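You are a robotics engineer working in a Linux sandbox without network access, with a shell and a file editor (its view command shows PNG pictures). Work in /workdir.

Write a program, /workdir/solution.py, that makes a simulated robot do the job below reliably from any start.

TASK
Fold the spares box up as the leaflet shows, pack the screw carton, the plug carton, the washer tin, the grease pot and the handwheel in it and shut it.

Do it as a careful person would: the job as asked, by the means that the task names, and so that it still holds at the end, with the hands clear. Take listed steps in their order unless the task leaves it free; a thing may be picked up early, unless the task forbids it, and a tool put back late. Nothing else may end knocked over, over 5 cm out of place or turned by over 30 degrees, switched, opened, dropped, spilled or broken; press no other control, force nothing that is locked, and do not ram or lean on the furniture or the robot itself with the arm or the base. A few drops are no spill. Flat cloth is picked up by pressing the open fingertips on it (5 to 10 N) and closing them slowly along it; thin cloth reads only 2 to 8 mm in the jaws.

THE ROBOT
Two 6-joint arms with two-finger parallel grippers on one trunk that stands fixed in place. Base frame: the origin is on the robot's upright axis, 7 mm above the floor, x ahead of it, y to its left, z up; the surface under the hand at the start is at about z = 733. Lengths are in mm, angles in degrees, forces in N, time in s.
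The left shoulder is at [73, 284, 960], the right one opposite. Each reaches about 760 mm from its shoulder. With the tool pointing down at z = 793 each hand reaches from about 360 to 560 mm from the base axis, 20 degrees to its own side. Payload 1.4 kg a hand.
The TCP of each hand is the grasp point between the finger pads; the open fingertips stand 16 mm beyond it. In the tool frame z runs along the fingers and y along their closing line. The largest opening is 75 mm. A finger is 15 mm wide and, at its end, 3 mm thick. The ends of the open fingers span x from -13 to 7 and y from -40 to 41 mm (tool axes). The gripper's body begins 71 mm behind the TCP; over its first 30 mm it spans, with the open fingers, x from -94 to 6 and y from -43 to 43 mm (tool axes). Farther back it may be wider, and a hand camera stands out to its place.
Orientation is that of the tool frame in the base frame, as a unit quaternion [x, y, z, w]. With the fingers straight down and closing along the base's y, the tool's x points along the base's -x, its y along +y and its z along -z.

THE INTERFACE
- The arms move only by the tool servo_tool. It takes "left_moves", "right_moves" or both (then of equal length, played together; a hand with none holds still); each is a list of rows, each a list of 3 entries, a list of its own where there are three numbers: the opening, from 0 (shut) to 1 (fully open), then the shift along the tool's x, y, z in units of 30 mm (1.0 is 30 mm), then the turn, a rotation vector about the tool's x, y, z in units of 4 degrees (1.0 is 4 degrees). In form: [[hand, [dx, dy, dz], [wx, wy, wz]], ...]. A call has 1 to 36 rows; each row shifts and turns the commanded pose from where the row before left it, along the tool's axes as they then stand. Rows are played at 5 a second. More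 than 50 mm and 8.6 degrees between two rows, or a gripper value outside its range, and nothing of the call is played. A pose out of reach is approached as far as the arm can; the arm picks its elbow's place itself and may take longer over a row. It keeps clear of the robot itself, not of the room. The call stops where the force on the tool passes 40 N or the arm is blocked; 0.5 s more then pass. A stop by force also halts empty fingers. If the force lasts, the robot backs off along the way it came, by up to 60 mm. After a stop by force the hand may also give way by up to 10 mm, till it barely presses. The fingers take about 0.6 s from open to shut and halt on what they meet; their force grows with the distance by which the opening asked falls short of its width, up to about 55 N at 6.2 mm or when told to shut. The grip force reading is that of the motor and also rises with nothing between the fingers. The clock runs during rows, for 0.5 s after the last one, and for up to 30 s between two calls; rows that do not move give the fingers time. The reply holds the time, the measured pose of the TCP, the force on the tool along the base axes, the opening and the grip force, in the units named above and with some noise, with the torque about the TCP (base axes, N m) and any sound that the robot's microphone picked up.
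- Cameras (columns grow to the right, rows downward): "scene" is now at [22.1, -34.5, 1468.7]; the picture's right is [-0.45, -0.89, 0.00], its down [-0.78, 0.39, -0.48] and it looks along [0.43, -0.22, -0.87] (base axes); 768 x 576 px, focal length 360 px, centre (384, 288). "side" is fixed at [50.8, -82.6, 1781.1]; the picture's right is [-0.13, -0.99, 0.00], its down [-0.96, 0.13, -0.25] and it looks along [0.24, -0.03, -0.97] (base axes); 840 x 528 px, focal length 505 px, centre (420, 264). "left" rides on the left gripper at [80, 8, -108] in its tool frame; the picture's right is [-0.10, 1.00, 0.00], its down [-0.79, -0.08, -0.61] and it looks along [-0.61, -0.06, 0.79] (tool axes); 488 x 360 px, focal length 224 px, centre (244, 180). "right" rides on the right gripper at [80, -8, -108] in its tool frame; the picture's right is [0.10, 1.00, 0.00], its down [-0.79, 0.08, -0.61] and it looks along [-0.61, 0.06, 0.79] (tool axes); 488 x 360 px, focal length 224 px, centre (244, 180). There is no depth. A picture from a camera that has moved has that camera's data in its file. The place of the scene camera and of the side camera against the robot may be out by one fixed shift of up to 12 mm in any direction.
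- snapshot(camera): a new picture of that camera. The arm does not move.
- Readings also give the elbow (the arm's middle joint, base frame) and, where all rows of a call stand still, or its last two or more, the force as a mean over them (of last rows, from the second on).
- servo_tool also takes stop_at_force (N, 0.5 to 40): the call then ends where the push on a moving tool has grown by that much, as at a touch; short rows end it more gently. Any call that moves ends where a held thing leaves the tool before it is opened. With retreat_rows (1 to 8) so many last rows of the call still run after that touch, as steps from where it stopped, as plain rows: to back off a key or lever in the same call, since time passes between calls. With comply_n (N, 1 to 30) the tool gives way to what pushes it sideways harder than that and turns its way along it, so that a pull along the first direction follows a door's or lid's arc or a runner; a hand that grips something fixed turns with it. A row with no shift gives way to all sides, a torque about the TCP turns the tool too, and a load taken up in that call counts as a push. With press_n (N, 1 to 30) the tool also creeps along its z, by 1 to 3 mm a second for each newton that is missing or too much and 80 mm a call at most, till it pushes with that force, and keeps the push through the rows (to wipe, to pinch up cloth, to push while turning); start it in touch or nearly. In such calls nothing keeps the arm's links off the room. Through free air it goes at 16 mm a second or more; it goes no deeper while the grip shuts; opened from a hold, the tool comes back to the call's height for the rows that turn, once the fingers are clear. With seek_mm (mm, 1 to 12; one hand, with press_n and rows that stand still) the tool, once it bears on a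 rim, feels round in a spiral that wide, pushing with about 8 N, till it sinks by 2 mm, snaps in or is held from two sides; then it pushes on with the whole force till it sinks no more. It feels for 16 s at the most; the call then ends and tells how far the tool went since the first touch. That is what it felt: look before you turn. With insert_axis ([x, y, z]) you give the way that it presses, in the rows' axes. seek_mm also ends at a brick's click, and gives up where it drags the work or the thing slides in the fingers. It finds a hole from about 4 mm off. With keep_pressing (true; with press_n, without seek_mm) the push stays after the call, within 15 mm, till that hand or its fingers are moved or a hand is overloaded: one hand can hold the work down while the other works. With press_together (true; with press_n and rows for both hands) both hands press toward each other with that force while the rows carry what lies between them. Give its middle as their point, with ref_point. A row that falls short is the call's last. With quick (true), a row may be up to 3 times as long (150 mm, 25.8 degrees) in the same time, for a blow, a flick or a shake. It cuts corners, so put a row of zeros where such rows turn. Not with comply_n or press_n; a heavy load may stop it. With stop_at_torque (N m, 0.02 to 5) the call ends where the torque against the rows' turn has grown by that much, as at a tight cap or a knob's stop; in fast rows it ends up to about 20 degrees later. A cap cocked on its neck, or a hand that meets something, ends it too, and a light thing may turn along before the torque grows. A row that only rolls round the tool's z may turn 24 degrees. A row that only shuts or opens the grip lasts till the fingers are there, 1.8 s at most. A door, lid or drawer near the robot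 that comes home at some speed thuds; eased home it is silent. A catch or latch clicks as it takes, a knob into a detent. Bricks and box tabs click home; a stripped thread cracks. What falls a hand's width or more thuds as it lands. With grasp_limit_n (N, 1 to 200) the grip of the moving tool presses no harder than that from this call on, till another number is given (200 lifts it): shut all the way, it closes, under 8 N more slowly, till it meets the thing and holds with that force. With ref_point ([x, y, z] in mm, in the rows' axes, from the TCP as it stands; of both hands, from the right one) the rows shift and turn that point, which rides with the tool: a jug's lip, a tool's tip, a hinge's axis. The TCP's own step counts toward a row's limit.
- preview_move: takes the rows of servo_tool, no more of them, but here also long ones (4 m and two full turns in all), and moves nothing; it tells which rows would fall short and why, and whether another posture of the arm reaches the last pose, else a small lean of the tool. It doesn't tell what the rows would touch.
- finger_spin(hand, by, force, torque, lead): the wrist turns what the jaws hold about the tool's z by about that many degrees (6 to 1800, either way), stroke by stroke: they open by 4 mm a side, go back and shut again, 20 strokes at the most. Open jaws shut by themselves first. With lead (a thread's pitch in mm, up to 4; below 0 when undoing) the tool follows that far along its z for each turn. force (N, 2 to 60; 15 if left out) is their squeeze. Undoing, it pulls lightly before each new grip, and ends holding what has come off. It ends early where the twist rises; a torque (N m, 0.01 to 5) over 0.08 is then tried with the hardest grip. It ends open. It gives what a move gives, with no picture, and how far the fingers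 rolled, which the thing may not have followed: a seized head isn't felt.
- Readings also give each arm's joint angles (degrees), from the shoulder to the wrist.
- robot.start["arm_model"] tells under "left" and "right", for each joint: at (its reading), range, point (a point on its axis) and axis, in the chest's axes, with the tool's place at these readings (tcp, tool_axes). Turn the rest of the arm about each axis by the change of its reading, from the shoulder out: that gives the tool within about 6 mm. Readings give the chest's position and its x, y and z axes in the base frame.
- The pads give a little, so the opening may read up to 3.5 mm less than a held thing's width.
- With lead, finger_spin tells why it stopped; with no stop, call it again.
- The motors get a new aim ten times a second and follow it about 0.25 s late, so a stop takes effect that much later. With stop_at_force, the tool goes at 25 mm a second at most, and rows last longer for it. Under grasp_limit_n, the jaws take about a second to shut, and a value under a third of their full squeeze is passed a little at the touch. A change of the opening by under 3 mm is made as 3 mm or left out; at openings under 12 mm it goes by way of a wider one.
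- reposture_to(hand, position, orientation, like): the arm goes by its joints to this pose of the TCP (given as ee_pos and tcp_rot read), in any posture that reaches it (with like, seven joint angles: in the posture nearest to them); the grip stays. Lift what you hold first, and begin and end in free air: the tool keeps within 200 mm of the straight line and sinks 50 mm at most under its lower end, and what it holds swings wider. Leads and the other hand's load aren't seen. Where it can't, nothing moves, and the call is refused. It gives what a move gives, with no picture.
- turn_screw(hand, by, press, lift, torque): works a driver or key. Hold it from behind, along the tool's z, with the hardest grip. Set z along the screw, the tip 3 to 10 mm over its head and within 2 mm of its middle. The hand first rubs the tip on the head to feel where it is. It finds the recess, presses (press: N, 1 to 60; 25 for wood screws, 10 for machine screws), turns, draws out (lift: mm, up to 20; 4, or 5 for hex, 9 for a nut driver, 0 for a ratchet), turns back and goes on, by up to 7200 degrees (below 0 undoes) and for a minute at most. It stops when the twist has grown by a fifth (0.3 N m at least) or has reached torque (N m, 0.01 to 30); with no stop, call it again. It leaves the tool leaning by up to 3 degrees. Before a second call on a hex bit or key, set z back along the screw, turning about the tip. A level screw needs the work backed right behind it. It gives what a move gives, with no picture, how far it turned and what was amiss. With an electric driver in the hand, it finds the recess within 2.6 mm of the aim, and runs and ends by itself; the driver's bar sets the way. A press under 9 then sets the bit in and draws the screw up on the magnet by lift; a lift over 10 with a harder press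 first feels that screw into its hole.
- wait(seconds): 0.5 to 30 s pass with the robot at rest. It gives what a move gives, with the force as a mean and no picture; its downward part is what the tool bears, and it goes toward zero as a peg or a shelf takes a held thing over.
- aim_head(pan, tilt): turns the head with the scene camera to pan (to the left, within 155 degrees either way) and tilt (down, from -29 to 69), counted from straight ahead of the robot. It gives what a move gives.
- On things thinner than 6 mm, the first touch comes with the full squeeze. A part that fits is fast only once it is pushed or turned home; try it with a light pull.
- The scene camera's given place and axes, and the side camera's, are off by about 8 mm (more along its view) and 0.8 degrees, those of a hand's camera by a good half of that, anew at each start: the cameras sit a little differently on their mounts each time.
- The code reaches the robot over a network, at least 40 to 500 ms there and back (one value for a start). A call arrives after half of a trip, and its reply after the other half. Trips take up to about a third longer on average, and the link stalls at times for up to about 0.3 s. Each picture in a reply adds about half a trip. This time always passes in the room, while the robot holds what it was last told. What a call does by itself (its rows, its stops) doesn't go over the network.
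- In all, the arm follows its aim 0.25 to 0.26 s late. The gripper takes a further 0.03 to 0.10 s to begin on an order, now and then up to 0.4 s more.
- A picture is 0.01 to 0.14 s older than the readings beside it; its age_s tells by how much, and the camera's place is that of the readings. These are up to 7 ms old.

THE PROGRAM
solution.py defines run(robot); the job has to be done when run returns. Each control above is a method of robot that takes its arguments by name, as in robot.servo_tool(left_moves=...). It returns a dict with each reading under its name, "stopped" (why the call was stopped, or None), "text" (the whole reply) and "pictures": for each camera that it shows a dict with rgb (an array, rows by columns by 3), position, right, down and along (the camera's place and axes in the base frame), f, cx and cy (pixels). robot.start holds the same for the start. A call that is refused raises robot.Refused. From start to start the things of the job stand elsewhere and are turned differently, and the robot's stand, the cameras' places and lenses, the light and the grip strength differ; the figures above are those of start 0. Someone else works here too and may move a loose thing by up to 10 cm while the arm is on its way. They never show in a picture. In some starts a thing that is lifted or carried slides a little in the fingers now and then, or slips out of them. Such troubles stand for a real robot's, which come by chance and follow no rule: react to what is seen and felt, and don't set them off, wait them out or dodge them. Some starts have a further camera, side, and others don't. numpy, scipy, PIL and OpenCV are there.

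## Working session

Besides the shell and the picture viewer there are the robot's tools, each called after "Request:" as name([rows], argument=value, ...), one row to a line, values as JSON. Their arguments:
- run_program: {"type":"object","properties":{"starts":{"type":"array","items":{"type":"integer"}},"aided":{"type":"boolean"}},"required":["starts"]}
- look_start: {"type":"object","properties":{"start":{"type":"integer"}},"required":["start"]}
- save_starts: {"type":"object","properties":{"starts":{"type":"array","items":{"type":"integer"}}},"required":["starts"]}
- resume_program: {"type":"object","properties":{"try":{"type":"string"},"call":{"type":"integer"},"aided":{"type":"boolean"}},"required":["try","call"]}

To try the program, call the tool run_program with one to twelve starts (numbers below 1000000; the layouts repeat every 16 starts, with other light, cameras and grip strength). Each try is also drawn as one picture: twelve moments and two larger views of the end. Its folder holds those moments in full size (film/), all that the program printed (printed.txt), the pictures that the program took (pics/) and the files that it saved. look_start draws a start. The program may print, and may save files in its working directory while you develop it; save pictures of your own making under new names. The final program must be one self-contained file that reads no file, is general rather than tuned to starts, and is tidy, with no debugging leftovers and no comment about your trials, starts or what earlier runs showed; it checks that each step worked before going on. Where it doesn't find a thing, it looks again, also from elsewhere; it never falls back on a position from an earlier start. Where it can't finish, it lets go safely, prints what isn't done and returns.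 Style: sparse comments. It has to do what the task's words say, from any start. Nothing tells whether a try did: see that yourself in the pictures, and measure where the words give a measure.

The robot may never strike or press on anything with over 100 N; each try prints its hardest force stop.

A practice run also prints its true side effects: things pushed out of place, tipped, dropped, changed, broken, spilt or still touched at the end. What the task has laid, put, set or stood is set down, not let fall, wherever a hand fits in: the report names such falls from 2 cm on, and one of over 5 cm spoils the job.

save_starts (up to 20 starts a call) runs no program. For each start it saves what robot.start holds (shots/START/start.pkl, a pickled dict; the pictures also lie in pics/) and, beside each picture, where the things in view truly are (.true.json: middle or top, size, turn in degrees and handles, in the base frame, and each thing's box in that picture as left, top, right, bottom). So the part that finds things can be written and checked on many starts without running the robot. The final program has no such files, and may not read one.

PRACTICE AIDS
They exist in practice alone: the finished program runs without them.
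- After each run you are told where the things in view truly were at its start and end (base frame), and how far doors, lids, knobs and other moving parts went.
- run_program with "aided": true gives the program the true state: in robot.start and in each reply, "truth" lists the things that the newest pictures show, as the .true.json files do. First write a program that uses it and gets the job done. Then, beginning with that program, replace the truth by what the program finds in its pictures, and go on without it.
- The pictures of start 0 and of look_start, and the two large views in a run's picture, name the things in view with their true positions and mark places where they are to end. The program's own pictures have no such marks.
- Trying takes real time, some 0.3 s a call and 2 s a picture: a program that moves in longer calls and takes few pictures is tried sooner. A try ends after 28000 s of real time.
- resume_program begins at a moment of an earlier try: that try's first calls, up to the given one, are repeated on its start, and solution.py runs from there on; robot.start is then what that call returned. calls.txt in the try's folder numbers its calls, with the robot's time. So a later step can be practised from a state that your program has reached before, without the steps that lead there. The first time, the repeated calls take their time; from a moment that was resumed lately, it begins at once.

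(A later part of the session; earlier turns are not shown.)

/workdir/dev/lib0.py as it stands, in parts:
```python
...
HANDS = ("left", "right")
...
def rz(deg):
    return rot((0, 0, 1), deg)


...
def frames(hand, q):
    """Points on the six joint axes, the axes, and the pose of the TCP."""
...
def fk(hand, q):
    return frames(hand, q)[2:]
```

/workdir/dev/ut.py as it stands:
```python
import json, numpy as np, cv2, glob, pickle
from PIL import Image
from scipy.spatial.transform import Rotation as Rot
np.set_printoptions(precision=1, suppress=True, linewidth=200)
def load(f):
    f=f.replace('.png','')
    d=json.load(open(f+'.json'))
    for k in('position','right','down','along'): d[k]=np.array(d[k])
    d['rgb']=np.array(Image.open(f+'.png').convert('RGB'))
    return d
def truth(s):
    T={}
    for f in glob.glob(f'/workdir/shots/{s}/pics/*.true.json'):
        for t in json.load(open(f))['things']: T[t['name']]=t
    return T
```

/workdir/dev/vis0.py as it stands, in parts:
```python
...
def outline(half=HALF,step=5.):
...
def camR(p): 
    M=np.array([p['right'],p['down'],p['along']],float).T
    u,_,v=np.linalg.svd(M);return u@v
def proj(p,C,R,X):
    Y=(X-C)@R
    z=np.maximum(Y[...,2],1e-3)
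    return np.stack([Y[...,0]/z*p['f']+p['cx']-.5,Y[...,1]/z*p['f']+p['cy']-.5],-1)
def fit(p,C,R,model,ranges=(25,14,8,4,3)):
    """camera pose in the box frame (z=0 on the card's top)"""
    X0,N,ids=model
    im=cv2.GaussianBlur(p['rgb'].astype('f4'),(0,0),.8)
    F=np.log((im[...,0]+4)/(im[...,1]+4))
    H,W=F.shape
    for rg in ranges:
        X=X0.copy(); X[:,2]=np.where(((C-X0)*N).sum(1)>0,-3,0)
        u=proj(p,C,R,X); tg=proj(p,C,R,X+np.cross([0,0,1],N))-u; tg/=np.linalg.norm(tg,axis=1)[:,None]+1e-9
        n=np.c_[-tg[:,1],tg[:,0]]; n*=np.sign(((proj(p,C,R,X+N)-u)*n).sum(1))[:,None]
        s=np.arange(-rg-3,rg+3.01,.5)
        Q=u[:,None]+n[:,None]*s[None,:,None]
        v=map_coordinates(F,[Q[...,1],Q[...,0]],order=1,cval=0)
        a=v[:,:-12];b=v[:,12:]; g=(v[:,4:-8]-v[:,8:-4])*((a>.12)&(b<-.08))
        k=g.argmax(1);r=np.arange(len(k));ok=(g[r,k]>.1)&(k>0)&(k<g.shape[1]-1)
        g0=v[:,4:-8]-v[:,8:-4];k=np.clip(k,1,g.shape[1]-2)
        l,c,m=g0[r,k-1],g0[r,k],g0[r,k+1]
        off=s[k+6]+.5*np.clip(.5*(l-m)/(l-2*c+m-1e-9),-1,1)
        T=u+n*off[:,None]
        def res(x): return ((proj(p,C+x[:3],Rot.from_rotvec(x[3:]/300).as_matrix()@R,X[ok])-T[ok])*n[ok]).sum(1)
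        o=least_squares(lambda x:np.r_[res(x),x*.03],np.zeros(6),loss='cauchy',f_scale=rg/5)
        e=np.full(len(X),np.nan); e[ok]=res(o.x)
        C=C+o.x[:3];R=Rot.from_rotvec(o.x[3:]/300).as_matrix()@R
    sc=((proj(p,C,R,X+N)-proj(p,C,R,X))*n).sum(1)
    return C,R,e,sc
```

Request:
run_program(starts=[0,12], aided=true)

```text
start 0: the program ran to its end; ended at 223 s after 95 calls; force stops 0; side effects: none; picture: runs/004_start0/film.png
truly, at the start (base frame, mm): spares box middle [368.0, -37.0, 734.0], turned -4.0 degrees; screw carton middle [322.0, -375.0, 744.0], turned 122.0 degrees; spares box inside top [368.0, -36.0, 736.0], turned -4.0 degrees; plug carton middle [238.0, -275.0, 744.0], turned -54.0 degrees; washer tin middle [456.0, -385.0, 743.0], turned 40.0 degrees; grease pot middle [239.0, -363.0, 745.0], turned 86.0 degrees; handwheel middle [570.0, -415.0, 745.0], turned -75.0 degrees; spares box left side middle [242.0, -28.0, 734.0], turned to 0.0 degrees (shut 90.0, open 0.0); spares box left back ear middle [251.0, 88.0, 734.0], turned to 0.0 degrees (shut 90.0, open 0.0); spares box left front ear middle [233.0, -145.0, 734.0], turned to -0.0 degrees (shut 90.0, open 0.0); spares box back wall middle [377.0, 79.0, 734.0], turned to -0.0 degrees (shut 90.0, open 0.0); spares box front wall middle [359.0, -153.0, 734.0], turned to -0.0 degrees (shut 90.0, open 0.0); spares box inner wall middle [355.0, -208.0, 734.0], turned to 0.0 degrees (shut 90.0, open 0.0); spares box wall top middle [357.0, -181.0, 734.0], turned to -0.0 degrees (shut 90.0, open 0.0); spares box left lid wing middle [269.0, 201.0, 734.0], turned to 0.0 degrees (shut 90.0, open 0.0); spares box right side middle [494.0, -47.0, 734.0],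 turned to 0.0 degrees (shut 90.0, open 0.0)
truly, at the end (base frame, mm): spares box middle [368.0, -37.0, 734.0], turned -4.0 degrees; screw carton middle [322.0, -375.0, 744.0], turned 122.0 degrees; spares box inside top [368.0, -36.0, 736.0], turned -4.0 degrees; plug carton middle [238.0, -275.0, 744.0], turned -54.0 degrees; washer tin middle [456.0, -385.0, 743.0], turned 40.0 degrees; grease pot middle [239.0, -363.0, 745.0], turned 86.0 degrees; handwheel middle [570.0, -415.0, 745.0], turned -75.0 degrees; spares box left lid wing middle [269.0, 201.0, 734.0], turned to 0.0 degrees (shut 90.0, open 0.0); spares box inner wall middle [355.0, -208.0, 734.0], turned to 0.0 degrees (shut 90.0, open 0.0); spares box lid flap middle [393.0, 295.0, 734.0], turned to 0.0 degrees (shut 90.0, open 0.0); spares box left front ear middle [233.0, -145.0, 734.0], turned to -0.0 degrees (shut 90.0, open 0.0); spares box wall top middle [357.0, -181.0, 734.0], turned to -0.0 degrees (shut 90.0, open 0.0); spares box lid middle [385.0, 189.0, 734.0], turned to 0.0 degrees (shut 90.0, open 0.0); spares box front wall middle [359.0, -153.0, 734.0], turned to -0.0 degrees (shut 90.0, open 0.0); spares box left back ear middle [251.0, 88.0, 734.0], turned to 0.0 degrees (shut 90.0, open 0.0); spares box back wall middle [377.0, 79.0, 734.0], turned to -0.0 degrees (shut 90.0, open 0.0)
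truly, parts that move: spares box left side turns from 90 (shut) to 0 (open) degrees: 0 at the start, 0 to 0 on the way, 0 at the end; spares box left back ear turns from 90 (shut) to 0 (open) degrees: 0 at the start, 0 to 0 on the way, 0 at the end; spares box left front ear turns from 90 (shut) to 0 (open) degrees: -0 at the start, -0 to -0 on the way, -0 at the end; spares box back wall turns from 90 (shut) to 0 (open) degrees: -0 at the start, -0 to -0 on the way, -0 at the end; spares box front wall turns from 90 (shut) to 0 (open) degrees: -0 at the start, -0 to -0 on the way, -0 at the end; spares box inner wall turns from 90 (shut) to 0 (open) degrees: 0 at the start, 0 to 0 on the way, 0 at the end; spares box wall top turns from 90 (shut) to 0 (open) degrees: -0 at the start, -0 to -0 on the way, -0 at the end; spares box left lid wing turns from 90 (shut) to 0 (open) degrees: 0 at the start, 0 to 0 on the way, 0 at the end

start 12: the program ran to its end; ended at 221 s after 96 calls; force stops 0; side effects: none; picture: runs/004_start12/film.png
truly, at the start (base frame, mm): spares box middle [340.0, 34.0, 742.0], turned 44.0 degrees; screw carton middle [490.0, -228.0, 752.0], turned -105.0 degrees; spares box inside top [339.0, 35.0, 744.0], turned 44.0 degrees; plug carton middle [673.0, -34.0, 752.0], turned -43.0 degrees; washer tin middle [559.0, -162.0, 751.0], turned 178.0 degrees; grease pot middle [594.0, -225.0, 753.0], turned -139.0 degrees; handwheel middle [603.0, 69.0, 753.0], turned 52.0 degrees; spares box back wall middle [259.0, 117.0, 742.0], turned to -0.0 degrees (shut 90.0, open 0.0); spares box left front ear middle [332.0, -138.0, 742.0], turned to -0.0 degrees (shut 90.0, open 0.0); spares box right side middle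 [430.0, 122.0, 742.0], turned to 0.0 degrees (shut 90.0, open 0.0); spares box right back ear middle [349.0, 205.0, 742.0], turned to 0.0 degrees (shut 90.0, open 0.0); leaflet middle [459.0, 287.0, 888.0], turned -51.0 degrees; spares box left side middle [250.0, -54.0, 742.0], turned to 0.0 degrees (shut 90.0, open 0.0); spares box left back ear middle [169.0, 29.0, 742.0], turned to 0.0 degrees (shut 90.0, open 0.0); spares box front wall middle [421.0, -49.0, 742.0], turned to -0.0 degrees (shut 90.0, open 0.0); spares box lid middle [181.0, 196.0, 742.0], turned to 0.0 degrees (shut 90.0, open 0.0)
truly, at the end (base frame, mm): spares box middle [340.0, 34.0, 742.0], turned 44.0 degrees; screw carton middle [490.0, -228.0, 752.0], turned -105.0 degrees; spares box inside top [339.0, 35.0, 744.0], turned 44.0 degrees; plug carton middle [673.0, -34.0, 752.0], turned -43.0 degrees; washer tin middle [559.0, -162.0, 751.0], turned 178.0 degrees; grease pot middle [594.0, -225.0, 753.0], turned -139.0 degrees; handwheel middle [603.0, 69.0, 753.0], turned 52.0 degrees; leaflet middle [459.0, 287.0, 888.0], turned -51.0 degrees; spares box right lid wing middle [262.0, 280.0, 742.0], turned to 0.0 degrees (shut 90.0, open 0.0); spares box lid middle [181.0, 196.0, 742.0], turned to 0.0 degrees (shut 90.0, open 0.0); spares box right back ear middle [349.0, 205.0, 742.0], turned to 0.0 degrees (shut 90.0, open 0.0); spares box lid flap middle [107.0, 273.0, 742.0], turned to 0.0 degrees (shut 90.0, open 0.0); spares box back wall middle [259.0, 117.0, 742.0], turned to -0.0 degrees (shut 90.0, open 0.0); spares box left front ear middle [332.0, -138.0, 742.0], turned to -0.0 degrees (shut 90.0, open 0.0); spares box left lid wing middle [96.0, 118.0, 742.0], turned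 to 0.0 degrees (shut 90.0, open 0.0); spares box left side middle [250.0, -54.0, 742.0], turned to 0.0 degrees (shut 90.0, open 0.0)
truly, parts that move: spares box back wall turns from 90 (shut) to 0 (open) degrees: -0 at the start, -0 to -0 on the way, -0 at the end; spares box left front ear turns from 90 (shut) to 0 (open) degrees: -0 at the start, -0 to -0 on the way, -0 at the end; spares box right side turns from 90 (shut) to 0 (open) degrees: 0 at the start, 0 to 0 on the way, 0 at the end; spares box right back ear turns from 90 (shut) to 0 (open) degrees: 0 at the start, 0 to 0 on the way, 0 at the end; spares box left side turns from 90 (shut) to 0 (open) degrees: 0 at the start, 0 to 0 on the way, 0 at the end; spares box left back ear turns from 90 (shut) to 0 (open) degrees: 0 at the start, 0 to 0 on the way, 0 at the end; spares box front wall turns from 90 (shut) to 0 (open) degrees: -0 at the start, -0 to -0 on the way, -0 at the end; spares box lid turns from 90 (shut) to 0 (open) degrees: 0 at the start, 0 to 0 on the way, 0 at the end
```

```bash
cd /workdir/dev; cat > t3.py <<'EOF'
from ut import *; from vis0 import *
from lib0 import *
M=outline()
out={}
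for s in (0,12):
    T,log=pickle.load(open(f'../runs/004_start{s}/cal.pkl','rb'))
    b=T['spares box']; Rb=rz(b['yaw']); c=np.array(b['centre'])+[0,0,1.5]
    D=[]
    for L in log:
        h=L['h'];p=L['pic']['pictures'][h];r=L['r']
        C0=Rb.T@(p['position']-c);R0=Rb.T@camR(p)
        best=None
        for k in range(8):
            w=np.random.randn(3)*.06*(k>0)
            try: o=fit(p,C0,Rot.from_rotvec(w).as_matrix()@R0,M,(30,20,10,5,3))
            except Exception: continue
            n=(abs(o[2])<.7).sum()
            if best is None or n>best[0]: best=(n,o)
        n,(C,R,e,sc)=best
        q=np.array(r[h+'_joint angles'])[[0,1,3,4,5,6]]
        D.append(dict(h=h,q=q,C=Rb@C+c,R=Rb@R,n=n,p=p,q0=L['q0'],q1=L['q1'],e=e,sc=sc,r=r,g=L['g']))
        P,Q=np.array(r[h+'_ee_pos']),Rot.from_quat(r[h+'_tcp_rot']).as_matrix()
        if s==12 and len(D)%2: print(h,n,'%.2f'%np.nanmedian(abs(e)),Rb@(C-C0),Rb@np.degrees(Rot.from_matrix(R@R0.T).as_rotvec()),'lag',(q-L['q1'])*np.sign(L['q1']-L['q0']),Q.T@(p['position']-P))
    out[s]=D
print(L['pic'].keys())
pickle.dump(out,open('cal_fit.pkl','wb'))
EOF
python3 t3.py 2>/dev/null
```

```text
right 106 0.11 [ -7.6   1.  -24.4] [-0.  -4.3 -0.7] lag [-0.5 -0.5  0.1 -0.2  0.1 -0.9] [  80.6   -8.  -107.6]
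left 82 0.19 [-35.7   3.8  -1.9] [-3.7 -3.   8.8] lag [-0.2 -0.7 -0.3 -0.3 -0.4 -0.2] [  80.1    8.3 -108.2]
left 66 0.15 [-36.3   0.5 -11. ] [-6.4 -7.5  6.3] lag [-0.3 -0.6  0.1  0.  -0.6 -0.5] [  79.7    7.9 -108.2]
left 106 0.16 [ -3.2 -17.2   0.8] [-0.2 -5.1  7.5] lag [-0.2 -0.7 -0.8 -0.5 -0.3 -0.6] [  79.8    7.8 -107.6]
left 92 0.14 [-16.2  -8.3   7.5] [-0.8 -1.   6.6] lag [-0.4 -0.6 -0.6 -0.4 -0.8 -0.2] [  79.9    7.9 -108.3]
left 103 0.13 [-17.9 -18.6   0.4] [-5.7 -4.2  7.1] lag [-0.3 -0.9 -0.5 -0.7 -0.4 -0.4] [  79.9    7.9 -108.3]
left 78 0.12 [-28.7   2.8  -0.2] [-4.6 -3.   7.4] lag [-0.3 -0.7 -0.8 -0.8 -0.6 -0.4] [  79.7    8.3 -108.2]
left 68 0.26 [  0.5 -13.2   0.8] [-0.4 -5.7  7. ] lag [-0.2 -0.7 -0.3 -0.2 -0.4 -0.5] [  79.6    8.  -108.1]
left 83 0.11 [-27.5  -8.   -4.8] [-1.7 -5.7  7. ] lag [-0.2 -0.7 -0.4 -0.2 -0.3 -0.5] [  79.6    7.8 -108.1]
left 101 0.18 [-4.6 -9.4  8.8] [ 1.  -2.3  7.2] lag [-0.3 -0.7 -0.8 -0.8 -0.5 -0.6] [  78.9    8.4 -107.8]
left 78 0.19 [-12.7 -11.2   7.6] [-0.3 -1.6  7. ] lag [-0.3 -0.5 -0.6 -0.5 -0.2 -0.4] [  79.7    7.6 -108.2]
left 87 0.13 [-28.4  -4.9  -2.1] [-4.2 -3.2  7.7] lag [-0.2 -0.6 -0.8 -1.1 -0.4 -0.4] [  79.9    8.1 -107.8]
right 112 0.23 [ -8.7  10.6 -18.5] [ 1.2 -3.4 -1. ] lag [-0.2 -0.7 -0.5 -0.4 -0.7 -0.8] [  80.5   -8.  -107.1]
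right 94 0.14 [ -9.5   7.3 -18.6] [ 3.  -2.8 -0.8] lag [-0.3 -0.8 -0.4 -0.1 -0.4 -0.5] [  80.6   -8.5 -107.5]
right 48 0.14 [ -9.3   6.  -19.6] [ 3.1 -3.4 -1. ] lag [-0.2 -0.7 -0.4 -0.  -0.2 -0.8] [  80.6   -8.4 -107.4]
right 36 0.09 [ -8.6  -4.3 -19. ] [ 4.4 -2.4 -0.1] lag [-0.3 -0.7 -0.4 -0.3 -0.5 -0.8] [  80.7   -8.2 -107.4]
right 100 0.17 [ -8.1   2.6 -12.4] [ 2.  -2.9 -0.6] lag [-0.2 -0.5 -0.5 -0.3 -0.5 -0.3] [  81.    -7.9 -107.3]
right 85 0.25 [ -1.1   2.7 -16.1] [ 2.9 -2.4 -0.9] lag [-0.1 -0.8 -0.3 -0.4 -0.4 -0.1] [  80.7   -8.6 -107.3]
right 116 0.17 [ -7.9   0.9 -16.1] [ 2.4 -2.6 -0.4] lag [-0.2 -1.3 -1.8 -1.2 -0.5 -0.5] [  80.8   -8.3 -107.5]
right 83 0.13 [ 124.4   92.1 -201. ] [ 44.9 -14.2  40.1] lag [-0.4 -0.8 -0.6 -0.6 -0.5 -0.2] [  80.1   -7.9 -107.5]
right 74 0.22 [-31.2 -11.9 -35.4] [ 5.7 -7.6 -1. ] lag [-0.3 -0.6 -0.3 -0.7 -0.8 -0.5] [  80.8   -8.1 -107.6]
right 103 0.21 [ -5.5   2.5 -21.5] [ 2.7 -3.2 -0.7] lag [-0.4 -0.7 -0.3 -0.  -0.4 -0.2] [  80.7   -8.1 -107.1]
right 103 0.14 [-11.2   6.2 -12.9] [ 1.1 -3.2 -0.7] lag [-0.5 -0.8 -0.9  0.  -0.5 -0.2] [  80.7   -8.2 -107.6]
right 119 0.12 [ -4.    1.  -21.4] [ 0.4 -4.1 -0.5] lag [-0.3 -0.2  0.  -0.7 -0.4 -0.3] [  81.1   -8.6 -107.5]
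dict_keys(['stopped', 'text', 'taken', 'truth', 'pictures'])
```

```bash
cd /workdir/dev; python3 - <<'EOF'
s=open('vis0.py').read()
s=s.replace("    return C,R,e,sc","    fit.last=(X[ok],T[ok],n[ok],np.nonzero(ok)[0])\n    return C,R,e,sc")
open('vis0.py','w').write(s)
EOF
cat > t4.py <<'EOF'
from ut import *; from vis0 import *
from lib0 import *
M=outline()
out=pickle.load(open('cal_fit.pkl','rb'))
def grav(h,q):
    P,A,p,R=frames(h,q)
    ms=[((P[1]+P[2])/2,1.47,2),((P[2]+P[3])/2,.98,3),((P[3]+P[4])/2,.47,4),(P[4]+R[:,2]*10,.40,5),(P[4]+R@[10,0,80],.6,6)]
    return np.array([sum(np.cross(x-P[j],[0,0,-9.81e-3*m])@A[j] for x,m,k in ms if k>j) for j in range(6)])
for s,D in out.items():
    T,log=pickle.load(open(f'../runs/004_start{s}/cal.pkl','rb'))
    b=T['spares box']; Rb=rz(b['yaw']); c=np.array(b['centre'])+[0,0,1.5]
    for h in HANDS:
        E=[d for d in D if d['h']==h and d['n']>70 and np.linalg.norm(d['C']-d['p']['position'])<45]
        mr=[];mp=[]
        for d in E:
            fit(d['p'],Rb.T@(d['C']-c),Rb.T@d['R'],M,(3,)); d['m']=fit.last
            p,R=fk(h,d['q']); mr.append(R.T@camR(d['p'])); mp.append(R.T@(d['p']['position']-p))
            d['tau']=grav(h,d['q']); d['sg']=np.sign(d['q1']-d['q0'])
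        MR=Rot.from_matrix(np.array(mr)).mean().as_matrix();MP=np.mean(mp,0)
        print(s,h,len(E),MP.round(2).tolist(),Rot.from_matrix(MR).as_rotvec().round(4).tolist())
        for name in('off','off+sag','off+sag+gravlash','off+sag+gravlash+dir','off+sag+gravlash+base'):
            def cam(x,d):
                q=d['q']+x[:6]
                if 'sag' in name: q=q+x[16:22]*d['tau']
                if 'gravlash' in name: q=q+x[22:28]*np.tanh(d['tau']/.05)
                if 'dir' in name: q=q+x[28:34]*d['sg']
                p,R=fk(h,q)
                if 'base' in name: B=Rot.from_rotvec(np.radians(x[28:31])).as_matrix(); p=B@(p-c)+c+x[31:34]*3;R=B@R
                Rc=R@Rot.from_rotvec(np.radians(x[9:12])).as_matrix()@MR; C=p+R@(MP+x[6:9])
                B=rz(b['yaw']+x[15]); return B.T@(C-c-x[12:15]),B.T@Rc
            def res(x):
                o=[]
                for d in E:
                    X,Tt,n,_=d['m']; o.append(((proj(d['p'],*cam(x,d),X)-Tt)*n).sum(1))
                return np.r_[np.concatenate(o),x/np.r_[[4]*6,[4]*3,[.5]*3,[.1]*4,[1]*18]]
            o=least_squares(res,np.zeros(34),loss='soft_l1',f_scale=.5,max_nfev=40)
            x=o.x
            er=[]
            for d in E:
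                C,R=cam(x,d); tip=-MR.T@MP
                er.append((Rb.T@(d['C']+d['R']@tip-c))-(C+R@tip))
            print('  ',name,'px %.2f'%np.median(abs(o.fun)),'tip',np.median(np.abs(er),0),'dq',x[:6],'mount',x[6:12],'sag',x[16:22].round(2).tolist(),'gl',x[22:28],'dir',x[28:34])
EOF
time python3 t4.py 2>&1 | grep -v Warn
```

```text
0 left 21 [79.63, 8.03, -108.1] [-0.4983, -0.5472, 1.6022]
   off px 0.51 tip [1.7 2.8 1.4] dq [-0.3  0.5 -0.5  0.2  0.3  1.7] mount [-3.3  2.4 -2.5 -0.1  0.4 -0.1] sag [0.0, 0.0, 0.0, 0.0, 0.0, 0.0] gl [0. 0. 0. 0. 0. 0.] dir [0. 0. 0. 0. 0. 0.]
   off+sag px 0.49 tip [2.4 2.4 1.2] dq [-0.4 -0.9 -0.4  0.2  0.4  1.8] mount [-2.9  2.2  4.  -0.2  0.4 -0.1] sag [-0.0, 0.05, 0.13, 0.6, 2.08, -0.28] gl [0. 0. 0. 0. 0. 0.] dir [0. 0. 0. 0. 0. 0.]
   off+sag+gravlash px 0.47 tip [2.3 2.1 1. ] dq [-0.4 -1.  -0.4  0.2  0.4  1.8] mount [-3.2  2.3  4.4 -0.2  0.3 -0.1] sag [0.0, 0.06, 0.15, 0.71, 0.99, -0.02] gl [-0.  -0.1 -0.  -0.1  0.2 -0.1] dir [0. 0. 0. 0. 0. 0.]
   off+sag+gravlash+dir px 0.32 tip [1.7 1.3 0.9] dq [-0.2 -1.2 -0.3 -0.2  0.5  1.7] mount [-3.2  1.5  3.4 -0.2  0.2 -0.1] sag [-0.0, 0.09, 0.18, 0.8, 0.74, -0.01] gl [-0.  -0.1 -0.  -0.   0.2 -0.2] dir [-0.2 -0.1 -0.   0.  -0.  -0. ]
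   off+sag+gravlash+base px 0.39 tip [1.1 2.2 0.8] dq [-0.3  0.4 -1.4  0.4  0.2  1.9] mount [-4.6  2.4  0.9 -0.2  0.5 -0.1] sag [0.0, 0.0, 0.19, 0.24, -0.31, -0.01] gl [-0.   0.  -0.1  0.   0.2 -0. ] dir [ 0.1 -0.6 -0.2 -0.3  0.6 -0.4]
0 right 22 [80.65, -8.3, -107.38] [-0.535, -0.4846, 1.4147]
   off px 0.66 tip [4.6 1.2 0.9] dq [-0.3  0.4  0.9  0.5 -1.7  1.6] mount [-7.6  1.   0.9 -0.1  0.3 -0. ] sag [0.0, 0.0, 0.0, 0.0, 0.0, 0.0] gl [0. 0. 0. 0. 0. 0.] dir [0. 0. 0. 0. 0. 0.]
   off+sag px 0.49 tip [3.4 1.4 0.9] dq [-0.4 -1.3  0.9  1.  -1.6  1.4] mount [-8.8  1.3  7.1 -0.   0.4 -0. ] sag [0.0, 0.11, -0.01, 1.41, 1.14, 4.86] gl [0. 0. 0. 0. 0. 0.] dir [0. 0. 0. 0. 0. 0.]
   off+sag+gravlash px 0.46 tip [2.9 1.3 1. ] dq [-0.5 -1.   0.7  1.1 -1.6  1.4] mount [-8.3  1.4  7.  -0.   0.3 -0. ] sag [0.0, 0.1, -0.04, 0.99, 1.03, 0.03] gl [ 0.  -0.1  0.   0.1 -0.   0.3] dir [0. 0. 0. 0. 0. 0.]
   off+sag+gravlash+dir px 0.40 tip [2.7 1.  0.9] dq [-0.5 -0.9  0.6  1.2 -1.6  1.3] mount [-8.1  1.6  7.2 -0.   0.3 -0. ] sag [-0.0, 0.11, -0.06, 1.08, 1.15, 0.03] gl [ 0.  -0.1  0.   0.1 -0.   0.2] dir [-0.1 -0.   0.   0.  -0.  -0. ]
   off+sag+gravlash+base px 0.35 tip [2.1 1.1 0.9] dq [-0.7 -0.1  0.5  1.2 -1.8  1.6] mount [-8.4  1.9  5.2  0.   0.4 -0. ] sag [-0.0, 0.05, -0.06, 0.52, 0.49, 0.01] gl [-0.  -0.   0.   0.2  0.   0.3] dir [-0.1 -1.   0.9  3.   0.2  0.1]
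12 left 21 [79.71, 8.13, -108.08] [-0.4965, -0.5472, 1.6008]
   off px 0.63 tip [3.2 1.7 0.9] dq [-0.1 -0.1  2.4 -6.6  1.3  7.2] mount [  6.5   2.7 -11.    0.1  -0.4  -0.1] sag [0.0, 0.0, 0.0, 0.0, 0.0, 0.0] gl [0. 0. 0. 0. 0. 0.] dir [0. 0. 0. 0. 0. 0.]
   off+sag px 0.53 tip [2.3 2.  0.6] dq [ 0.6 -4.   4.  -6.2  1.4  7.5] mount [ 6.2  1.9 -9.5 -0.  -0.5 -0.1] sag [0.0, 0.2, 0.01, 0.26, 1.07, 6.7] gl [0. 0. 0. 0. 0. 0.] dir [0. 0. 0. 0. 0. 0.]
   off+sag+gravlash px 0.53 tip [2.3 2.  0.7] dq [ 0.6 -4.   3.8 -6.2  1.4  7.5] mount [ 6.1  2.  -9.3 -0.  -0.5 -0.1] sag [-0.0, 0.21, 0.02, 0.55, 0.98, 0.03] gl [-0.  -0.1  0.1 -0.1  0.   0.5] dir [0. 0. 0. 0. 0. 0.]
   off+sag+gravlash+dir px 0.41 tip [2.4 1.3 0.6] dq [ 0.5 -3.7  3.3 -5.6  1.5  7.5] mount [ 5.8  2.2 -8.   0.1 -0.4 -0.1] sag [0.0, 0.2, -0.01, 0.38, 1.43, -0.01] gl [-0.  -0.1  0.1  0.   0.   0.2] dir [-0.1 -0.  -0.1 -0.1 -0.1  0.2]
   off+sag+gravlash+base px 0.34 tip [1.6 1.6 0.7] dq [ 0.1 -0.2  1.5 -6.2  1.   7.6] mount [ 4.9  2.2 -7.5 -0.  -0.2 -0.1] sag [0.0, 0.05, 0.11, 0.09, 0.81, -0.02] gl [-0.  -0.   0.1  0.1  0.1  0.2] dir [ 0.4 -1.3  0.1 -4.4  0.7  3.1]
12 right 17 [80.64, -8.31, -107.24] [-0.5335, -0.4837, 1.4141]
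   off px 0.53 tip [1.4 2.7 1.2] dq [ 0.6  0.5 -0.5 -2.5  0.1  0.3] mount [-1.3 -4.9 10.5 -0.4 -0.5  0.1] sag [0.0, 0.0, 0.0, 0.0, 0.0, 0.0] gl [0. 0. 0. 0. 0. 0.] dir [0. 0. 0. 0. 0. 0.]
   off+sag px 0.42 tip [1.2 1.3 0.7] dq [ 1.  -4.   2.7 -2.5 -0.   0.5] mount [-2.5 -3.2 19.9 -0.1 -0.2  0.1] sag [-0.0, 0.19, -0.26, 1.33, 3.05, 0.63] gl [0. 0. 0. 0. 0. 0.] dir [0. 0. 0. 0. 0. 0.]
   off+sag+gravlash px 0.39 tip [1.  1.2 0.8] dq [ 1.  -4.   2.9 -2.6 -0.   0.5] mount [-2.7 -3.3 19.5 -0.1 -0.2  0.1] sag [-0.0, 0.2, -0.28, 1.12, 2.51, -0.0] gl [-0.  -0.1  0.1  0.1  0.1  0.1] dir [0. 0. 0. 0. 0. 0.]
   off+sag+gravlash+dir px 0.31 tip [0.9 0.9 1. ] dq [ 1.  -4.1  4.  -2.9  0.   0.3] mount [-4.  -2.6 18.   0.  -0.1  0.1] sag [-0.0, 0.23, -0.48, 0.87, 1.89, 0.01] gl [ 0.  -0.1  0.1  0.1  0.1  0.1] dir [-0.1 -0.1 -0.   0.   0.  -0.1]
   off+sag+gravlash+base px 0.35 tip [1.2 1.5 1.5] dq [ 0.8 -2.4  1.  -2.2 -0.1  0.5] mount [-4.2 -4.  10.4 -0.3 -0.1  0.1] sag [0.0, 0.12, -0.14, 0.27, 0.27, -0.01] gl [ 0.  -0.1  0.1  0.   0.   0.7] dir [-0.5 -0.5 -1.1 -1.8 -0.3 -3.2]
real	0m44.203s
user	1m23.045s
sys	0m0.231s
```

```bash
cd /workdir/dev; cat > t5.py <<'EOF'
from ut import *; from vis0 import *
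from lib0 import *
out=pickle.load(open('cal_fit.pkl','rb'))
rows=[]
for s in (0,12):
  for h in HANDS:
    a=np.mean([d['p']['rgb'] for d in out[s] if d['h']==h and d['g']==1],0)[120:300,50:440]
    b=np.mean([d['p']['rgb'] for d in out[s] if d['h']==h and d['g']==0],0)[120:300,170:320]
    rows.append(np.hstack([a,b]))
im=np.clip(np.vstack(rows[1:3])*2,0,255).astype('u1')
Image.fromarray(cv2.resize(im,None,fx=3,fy=3,interpolation=cv2.INTER_CUBIC)).save('../v/a.png')
EOF
python3 t5.py
```

```text
(no output)
```

View /workdir/v/a.png

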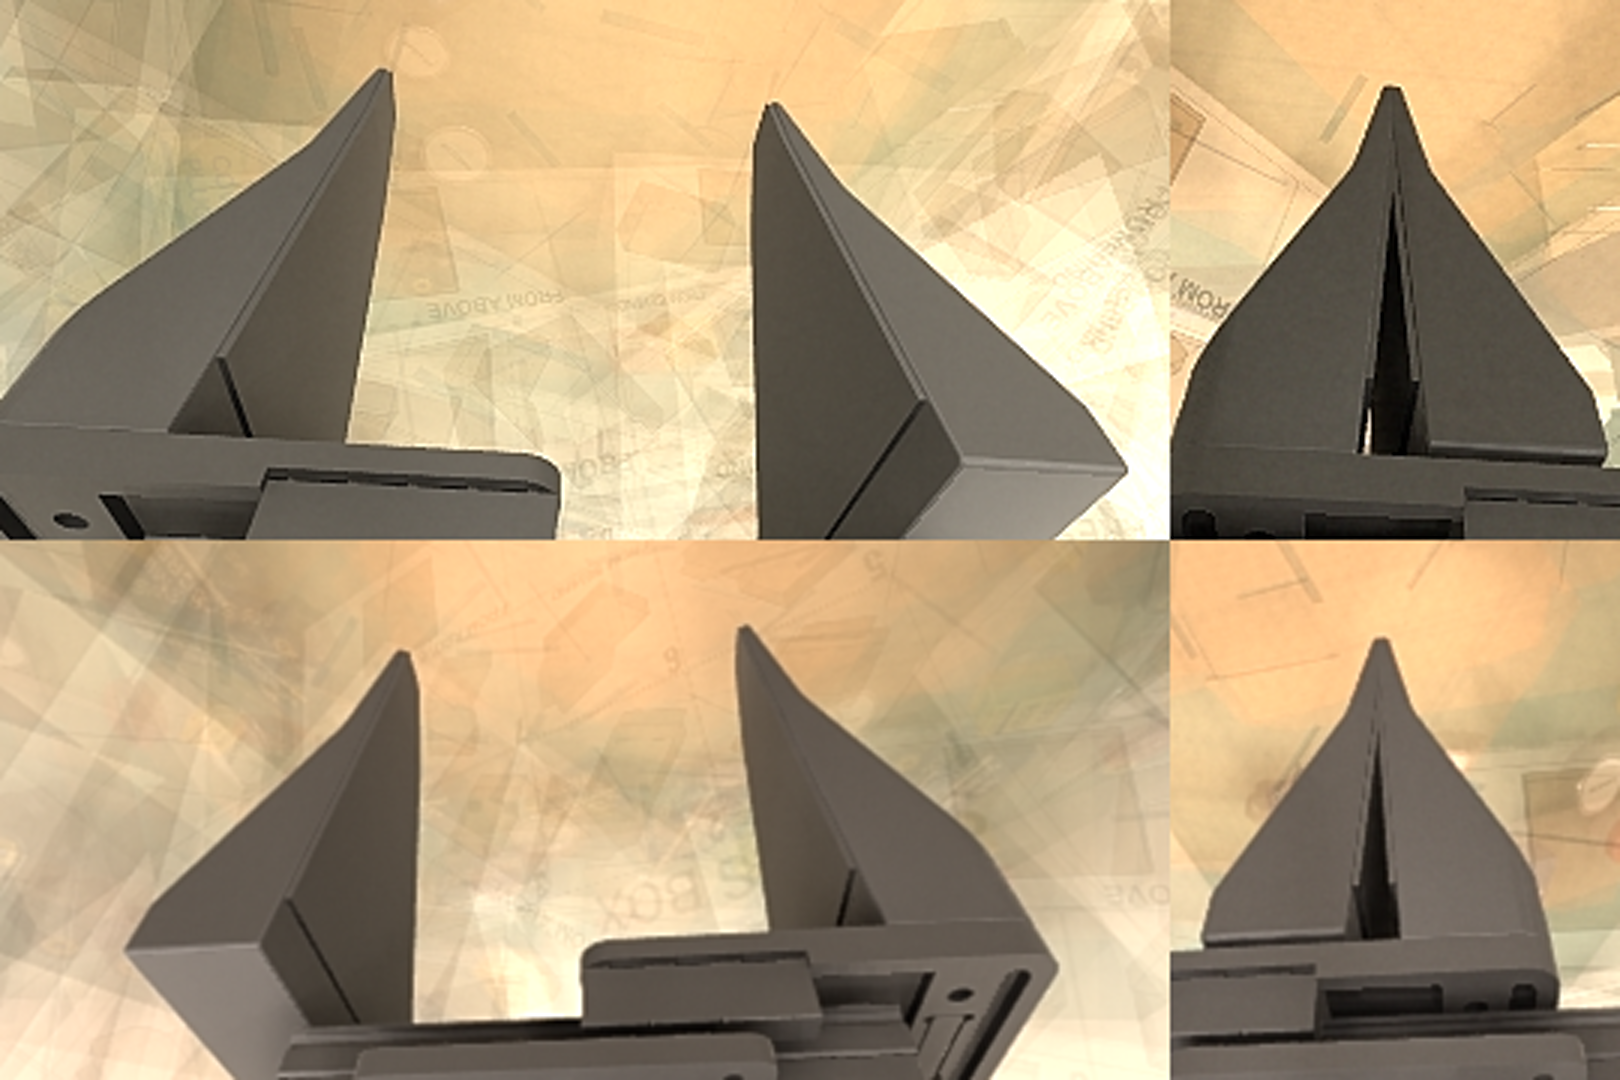

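```bash
cd /workdir/dev; cat > t6.py <<'EOF'
from ut import *; from vis0 import *
from lib0 import *
MOUNT={'left':([79.67,8.08,-108.09],[-0.4974,-0.5472,1.6015]),'right':([80.65,-8.3,-107.3],[-0.5342,-0.4841,1.4144])}
def poly(g,gap):
    t0,t1,z1,t2,z2,bx,by,x2=g
    return np.array([(x2,gap+t2,z2),(6,gap+t1,z1),(6,gap+t0,16),(6,gap,16),(bx,gap,16),(-40,gap+by,-34)])
FR=[np.linspace(.15,.9,12),np.linspace(.1,.85,8),np.linspace(.3,.7,4),np.linspace(.3,.8,3),np.linspace(.05,.9,12)]
def pts(g,gap=37.5):
    P=poly(g,gap);X=[];D=[]
    for s in(1,-1):
        for i,fr in enumerate(FR if gap>5 else FR[:3]):
            a,b=P[i]*[1,s,1],P[i+1]*[1,s,1]
            for t in fr: X.append(a+(b-a)*t);D.append((b-a)/np.linalg.norm(b-a)*s)
    return np.array(X),np.array(D)
def cam(h,x): return np.array(MOUNT[h][0])+x[:3],Rot.from_rotvec(np.radians(x[3:])).as_matrix()@Rot.from_rotvec(MOUNT[h][1]).as_matrix()
def match(p,h,x,g,rg,gap=37.5):
    X,D=pts(g,gap);C,R=cam(h,x);u=proj(p,C,R,X);t=proj(p,C,R,X+D*.1)-u;t/=np.linalg.norm(t,axis=1)[:,None];n=np.c_[-t[:,1],t[:,0]]
    s=np.arange(-rg,rg+.01,.25);Q=u[:,None]+n[:,None]*s[None,:,None]
    G=sum(map_coordinates(p['G'][k],[Q[...,1],Q[...,0]],order=3 if rg<3 else 1)*n[:,k:k+1] for k in(0,1))
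    return u+n*s[G.argmax(1)][:,None],n
def prep(p):
    F=cv2.GaussianBlur(p['rgb'].astype('f4')[...,:2].max(2),(0,0),.8)
    p['G']=[cv2.Sobel(F,-1,1,0)/8,cv2.Sobel(F,-1,0,1)/8]
def coarse(p,h,g):
    X,D=pts(g);C,R=cam(h,np.zeros(6));u=proj(p,C,R,X);t=proj(p,C,R,X+D*.1)-u;t/=np.linalg.norm(t,axis=1)[:,None];n=np.c_[-t[:,1],t[:,0]]
    O=np.stack(np.meshgrid(*[np.arange(-16,16.1,1.)]*3),-1).reshape(-1,3)
    U=np.rint(proj(p,C,R,X[None]-O[:,None])).astype(int); a=np.clip(U[...,1],0,359);b=np.clip(U[...,0],0,487)
    S=np.tanh((p['G'][0][a,b]*n[:,0]+p['G'][1][a,b]*n[:,1])/4).mean(1)
    return np.r_[O[S.argmax()],0,0,0],S.max()
g=np.array([2.5,6,-9,21,-48,-5,2,6.])
E=[]
out=pickle.load(open('cal_fit.pkl','rb'))
for s in range(16):
    d=pickle.load(open(f'../shots/{s}/start.pkl','rb'))
    for h in HANDS:
        p=d['pictures'][h];p2=None
        if s in out:
            p['rgb']=np.mean([d['p']['rgb'] for d in out[s] if d['h']==h and d['g']==1],0)
            p2=dict(p,rgb=np.mean([d['p']['rgb'] for d in out[s] if d['h']==h and d['g']==0],0));prep(p2)
        prep(p);x,sc=coarse(p,h,g);E.append([s,h,p,x,sc,p2])
for it,rg in enumerate((6,4,2.5,2)):
    Ms=[match(p,h,x,g,rg) for s,h,p,x,sc,_ in E]
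    def one(g,x,i):
        return ((proj(E[i][2],*cam(E[i][1],x),pts(g)[0])-Ms[i][0])*Ms[i][1]).sum(1)
    def res(v):
        X=pts(v[:8])[0]
        return np.concatenate([np.r_[((proj(E[i][2],*cam(E[i][1],x),X)-Ms[i][0])*Ms[i][1]).sum(1),x/[15,15,15,1.2,1.2,1.2]] for i,x in enumerate(v[8:].reshape(-1,6))]+[(v[:8]-g)*[.1,.1,.1,.1,10,.3,.1,.3]])
    o=least_squares(res,np.concatenate([g]+[e[3] for e in E]),loss='soft_l1',f_scale=.4,max_nfev=8)
    g=o.x[:8];print(g.round(2).tolist())
    for e,x in zip(E,o.x[8:].reshape(-1,6)): e[3]=x
for i,e in enumerate(E):
    print(e[0],e[1],e[3],'%.2f %.2f'%(e[4],np.median(abs(one(g,e[3],i)))))
    if e[5]:
        T,n=match(e[5],e[1],e[3],g,2.9,0.);print(((T-proj(e[2],*cam(e[1],e[3]),pts(g,0.)[0]))*n).sum(1)[::3])
print(np.mean([e[3] for e in E],0),np.std([e[3] for e in E],0))
EOF
time python3 t6.py
```

```text
[3.47, 7.79, -10.07, 21.53, -48.01, -4.11, 0.27, 7.42]
[3.59, 7.89, -10.33, 21.47, -48.01, -4.15, 0.19, 7.5]
[2.81, 7.53, -10.49, 19.24, -48.01, -6.61, -0.26, 9.6]
[2.74, 7.48, -10.49, 18.95, -48.01, -7.07, -0.25, 9.76]
0 left [-2.5  1.5  2.6 -0.5  0.  -0. ] 0.89 0.19
[ 1.1  0.1 -0.9 -1.4 -2.1 -2.1 -1.9 -0.1  0.6  0.1 -0.4 -0.9 -1.4 -1.7 -1.6 -0.1]
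0 right [-7.6  2.   6.3  0.1 -0.1  0. ] 0.81 0.15
[ 0.6 -0.2 -0.7 -1.1 -1.7 -1.6 -1.7 -0.4  1.1  0.1 -0.7 -1.4 -2.2 -1.9 -1.7 -0.4]
1 left [ 1.3 -1.2  4.9  0.2  0.1  0.2] 0.78 0.13
1 right [ 0.6 -0.3 -0.5 -0.3 -0.2 -0. ] 0.83 0.14
2 left [-4.6  2.3  6.6 -0.3 -0.2 -0.2] 0.92 0.23
2 right [ 2.6  0.5  0.9 -0.  -0.3  0.1] 0.91 0.13
3 left [-2.9  3.7 -3.2 -0.2 -0.  -0.1] 0.92 0.21
3 right [-4.9  5.   8.6  0.2 -0.3 -0.2] 0.88 0.06
4 left [-2.7  2.1 -3.  -0.2  0.2 -0.1] 0.80 0.18
4 right [ 2.4  4.4 -5.8  0.1 -0.3 -0. ] 0.80 0.06
5 left [-0.2 -0.   5.2 -0.1 -0.4 -0.1] 0.84 0.20
5 right [-0.7  1.2 -2.6  0.3  0.2 -0.2] 0.72 0.18
6 left [-3.9 -2.4  3.9 -0.4 -0.5 -0.1] 0.74 0.13
6 right [-4.8  3.   1.3 -0.1 -0.   0. ] 0.79 0.05
7 left [ 2.1 -0.7  4.3  0.2 -0.2  0.1] 0.96 0.18
7 right [-4.2  1.9 -0.1 -0.  -0.6  0.6] 0.73 0.24
8 left [ 2.1 -2.3 -0.   0.2 -0.2 -0.1] 0.80 0.04
8 right [ 2.8  0.3  1.8 -0.2  0.1  0. ] 0.86 0.22
9 left [2.  0.9 3.4 0.4 0.7 0.5] 0.77 0.17
9 right [-0.2 -0.7  1.2 -0.   0.2  0. ] 0.86 0.22
10 left [-3.   2.1  0.4 -0.1 -0.1 -0.3] 0.74 0.21
10 right [-5.8 -0.4  7.4  0.1 -0.  -0.2] 0.82 0.17
11 left [-1.1  0.4  0.8  0.2 -0.1 -0. ] 0.88 0.12
11 right [ 4.3  2.1  7.1 -0.2  0.2 -0.2] 0.89 0.19
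12 left [ 4.9  1.  -7.2 -0.  -0.2 -0.7] 0.89 0.09
[ 1.1  0.4 -0.6 -1.2 -1.6 -1.7 -1.7  0.1  0.3 -0.4 -0.6 -0.9 -1.6 -1.4 -1.4 -0.1]
12 right [-3.3 -2.  12.3  0.2 -0.1  0. ] 0.82 0.22
[ 0.8  0.1 -0.6 -0.9 -1.6 -1.6 -1.4 -0.1  1.9  0.6 -0.6 -1.4 -2.2 -1.9 -1.9 -0.4]
13 left [-1.5 -4.5  2.9  0.1 -0.3  0. ] 0.85 0.06
13 right [-2.   0.1  4.4 -0.3 -0.2  0.4] 0.75 0.22
14 left [-5.4  1.2 14.  -0.1 -0.1  0.3] 0.70 0.26
14 right [-2.6 -2.2 -3.3 -0.2 -0.6 -0.1] 0.86 0.21
15 left [-5.8 -0.7  6.8  0.2 -0.2 -0.2] 0.78 0.07
15 right [-4.7 -0.9  5.3  0.3 -0.2 -0.1] 0.84 0.24
[-1.5  0.5  2.7 -0.  -0.1 -0. ] [3.2 2.  4.7 0.2 0.3 0.2]
real	0m23.934s
user	0m22.274s
sys	0m1.986s
```

```bash
cd /workdir/dev; cat > t7.py <<'EOF'
from ut import *; from vis0 import *
from lib0 import *
M=outline()
out=pickle.load(open('cal_fit.pkl','rb'))
allr=[]
for s,D in out.items():
    T,log=pickle.load(open(f'../runs/004_start{s}/cal.pkl','rb'))
    b=T['spares box']; Rb=rz(b['yaw']); c=np.array(b['centre'])+[0,0,1.5]
    for h in HANDS:
        E=[d for d in D if d['h']==h and d['n']>75 and np.linalg.norm(d['C']-d['p']['position'])<45]
        for d in E:
            d['Cb'],d['Rb']=fit(d['p'],Rb.T@(d['C']-c),Rb.T@d['R'],M,(3,))[:2]; d['m']=fit.last
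        def res(v):
            o=[]
            for d,x in zip(E,v[31:].reshape(-1,6)):
                X,Tt,n,idx=d['m'];X=X+M[1][idx]*v[5:31][M[2][idx]][:,None]
                u=proj(d['p'],d['Cb']+x[:3],Rot.from_rotvec(x[3:]/300).as_matrix()@d['Rb'],X)-[243.5,179.5]
                u=u*(1+v[0]/100+v[1]/100*(u**2).sum(1,keepdims=True)/223.6**2)+[243.5,179.5]+v[2:4]
                o.append(((u-Tt)*n).sum(1)+v[4])
            return np.r_[np.concatenate(o),v[5:31]*.1,v[5+10]*10]
        o=least_squares(res,np.zeros(31+6*len(E)),loss='soft_l1',f_scale=.3,max_nfev=15)
        print(s,h,'f,k,cx,cy,bias',o.x[:5].round(2).tolist(),'%.3f'%np.median(abs(o.fun)));print(o.x[5:31]);allr.append(o.x[5:31])
for i,v in enumerate(np.median(allr,0)): print(HALF[i],HALF[i+1],'%.2f'%v,end='; ')
EOF
time python3 t7.py
```

```text
0 left f,k,cx,cy,bias [-0.55, -0.28, 0.07, 0.08, 0.72] 0.135
[ 0.9  0.   0.9 -0.   1.   0.5  0.9 -0.6 -0.5 -0.   0.   0.  -0.4 -0.1  1.1  0.   1.7  1.8  0.8 -0.1 -0.1 -2.4  0.  -0.  -0.4 -1.6]
0 right f,k,cx,cy,bias [-0.26, -0.07, 0.13, -0.17, -0.17] 0.107
[-0.6  0.  -0.7 -0.  -0.6  1.1 -0.7 -1.4 -0.3 -0.   0.  -0.  -0.4  0.5  3.  -0.   1.1  1.8  1.   0.2  0.1 -2.5 -0.  -0.   0.2 -2. ]
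12 left f,k,cx,cy,bias [-1.87, -0.84, -0.71, -0.83, 0.64] 0.098
[ 0.3 -0.   0.4 -0.   0.4  0.8 -0.5 -0.8 -0.3 -0.  -0.  -0.  -0.4  0.3  2.2 -0.   1.2  1.3  0.4 -0.3 -0.2 -0.3  0.   0.   0.5  0.6]
12 right f,k,cx,cy,bias [-0.85, -0.6, -1.36, -1.13, 0.14] 0.096
[-1.2  0.  -1.2 -0.  -1.1  0.8 -1.5 -1.5 -0.4 -0.   0.   0.  -0.6  0.2  2.5  0.   1.6  1.7  0.6 -0.2 -0.1 -1.2  0.  -0.  -0.  -3.4]
(0, -192) (38, -192) -0.17; (38, -192) (40, -195) 0.00; (40, -195) (70, -195) -0.16; (70, -195) (72, -192) -0.00; (72, -192) (96, -192) -0.12; (96, -192) (97, -146) 0.80; (97, -146) (139, -146) -0.57; (139, -146) (149, -128) -1.07; (149, -128) (149, -89) -0.35; (149, -89) (150.5, -88) -0.00; (150.5, -88) (150.5, 88) 0.00; (150.5, 88) (149, 89) -0.00; (149, 89) (149, 126) -0.41; (149, 126) (139, 144.5) 0.25; (139, 144.5) (104, 144.5) 2.36; (104, 144.5) (97, 147) -0.00; (97, 147) (110, 156) 1.43; (110, 156) (122, 168) 1.73; (122, 168) (131, 181) 0.73; (131, 181) (138, 194) -0.14; (138, 194) (138, 297) -0.13; (138, 297) (97, 311) -1.83; (97, 311) (96, 317) 0.00; (96, 317) (91, 319) -0.00; (91, 319) (80, 359) 0.09; (80, 359) (0, 359) -1.82; 
real	0m22.408s
user	0m25.838s
sys	0m0.411s
```

```bash
cd /workdir/dev; cat > t8.py <<'EOF'
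exec(open('t4.py').read().split('for s,D in')[0])
s=0;D=out[0]
T,log=pickle.load(open(f'../runs/004_start{s}/cal.pkl','rb'))
b=T['spares box']; Rb=rz(b['yaw']); c=np.array(b['centre'])+[0,0,1.8]
MOUNT={'left':([79.67,8.08,-108.09],[-0.4974,-0.5472,1.6015]),'right':([80.65,-8.3,-107.3],[-0.5342,-0.4841,1.4144])}
FM={'left':[-1.5,1.3,.8],'right':[-6.6,1.8,4.5]}
for h in HANDS:
    E=[d for d in D if d['h']==h and d['n']>70 and np.linalg.norm(d['C']-d['p']['position'])<45]
    for d in E:
        fit(d['p'],Rb.T@(d['C']-c),Rb.T@d['R'],M,(3,)); d['m']=fit.last
    def cam(x,d):
        p,R=fk(h,d['q']+x[:6]); p=p+x[6:9]
        Rc=R@Rot.from_rotvec(np.radians(x[9:12])).as_matrix()@Rot.from_rotvec(MOUNT[h][1]).as_matrix(); C=p+R@(np.add(MOUNT[h][0],FM[h]))
        B=rz(-4.4); return B.T@(C-c),B.T@Rc
    o=least_squares(lambda x:np.r_[np.concatenate([((proj(d['p'],*cam(x,d),d['m'][0])-d['m'][1])*d['m'][2]).sum(1) for d in E]),x/4],np.zeros(12),loss='soft_l1',f_scale=.5)
    print(h,o.x.round(2).tolist(),np.median(abs(o.fun)))
    for s in(0,12):
      L=np.array([(d['q']-d['q1'])*np.sign(d['q1']-d['q0']) for d in out[s] if d['h']==h]);B=np.array([(d['q']-d['q1']) for d in out[s] if d['h']==h])
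      print(np.median(L,0).round(2).tolist(),L.std(0).round(2).tolist(),B.mean(0).round(2).tolist())
EOF
python3 t8.py
```

```text
left [0.18, 0.16, -0.25, 0.14, 0.34, 1.56, 2.35, 5.85, -2.16, -0.16, 0.08, -0.19] 0.5850049662376104
[-0.29, -0.8, -0.57, -0.54, -0.35, -0.48] [0.12, 0.31, 0.52, 0.29, 0.19, 0.15] [0.05, -0.1, 0.37, -0.28, -0.02, 0.04]
[-0.29, -0.66, -0.48, -0.48, -0.43, -0.41] [0.13, 0.12, 0.31, 0.26, 0.17, 0.28] [0.04, 0.07, -0.08, 0.15, -0.08, -0.06]
right [-0.1, 0.4, 0.72, 0.77, -1.66, 1.11, 13.06, -1.78, 0.94, -0.12, 0.01, 0.44] 0.730909249996889
[-0.27, -0.62, -0.45, -0.41, -0.57, -0.41] [0.13, 0.24, 0.5, 0.36, 0.15, 0.2] [-0.02, -0.26, 0.41, -0.19, 0.03, -0.09]
[-0.3, -0.73, -0.53, -0.45, -0.46, -0.44] [0.13, 0.22, 0.4, 0.31, 0.17, 0.21] [0.03, -0.19, 0.13, 0.02, 0.08, 0.1]
```

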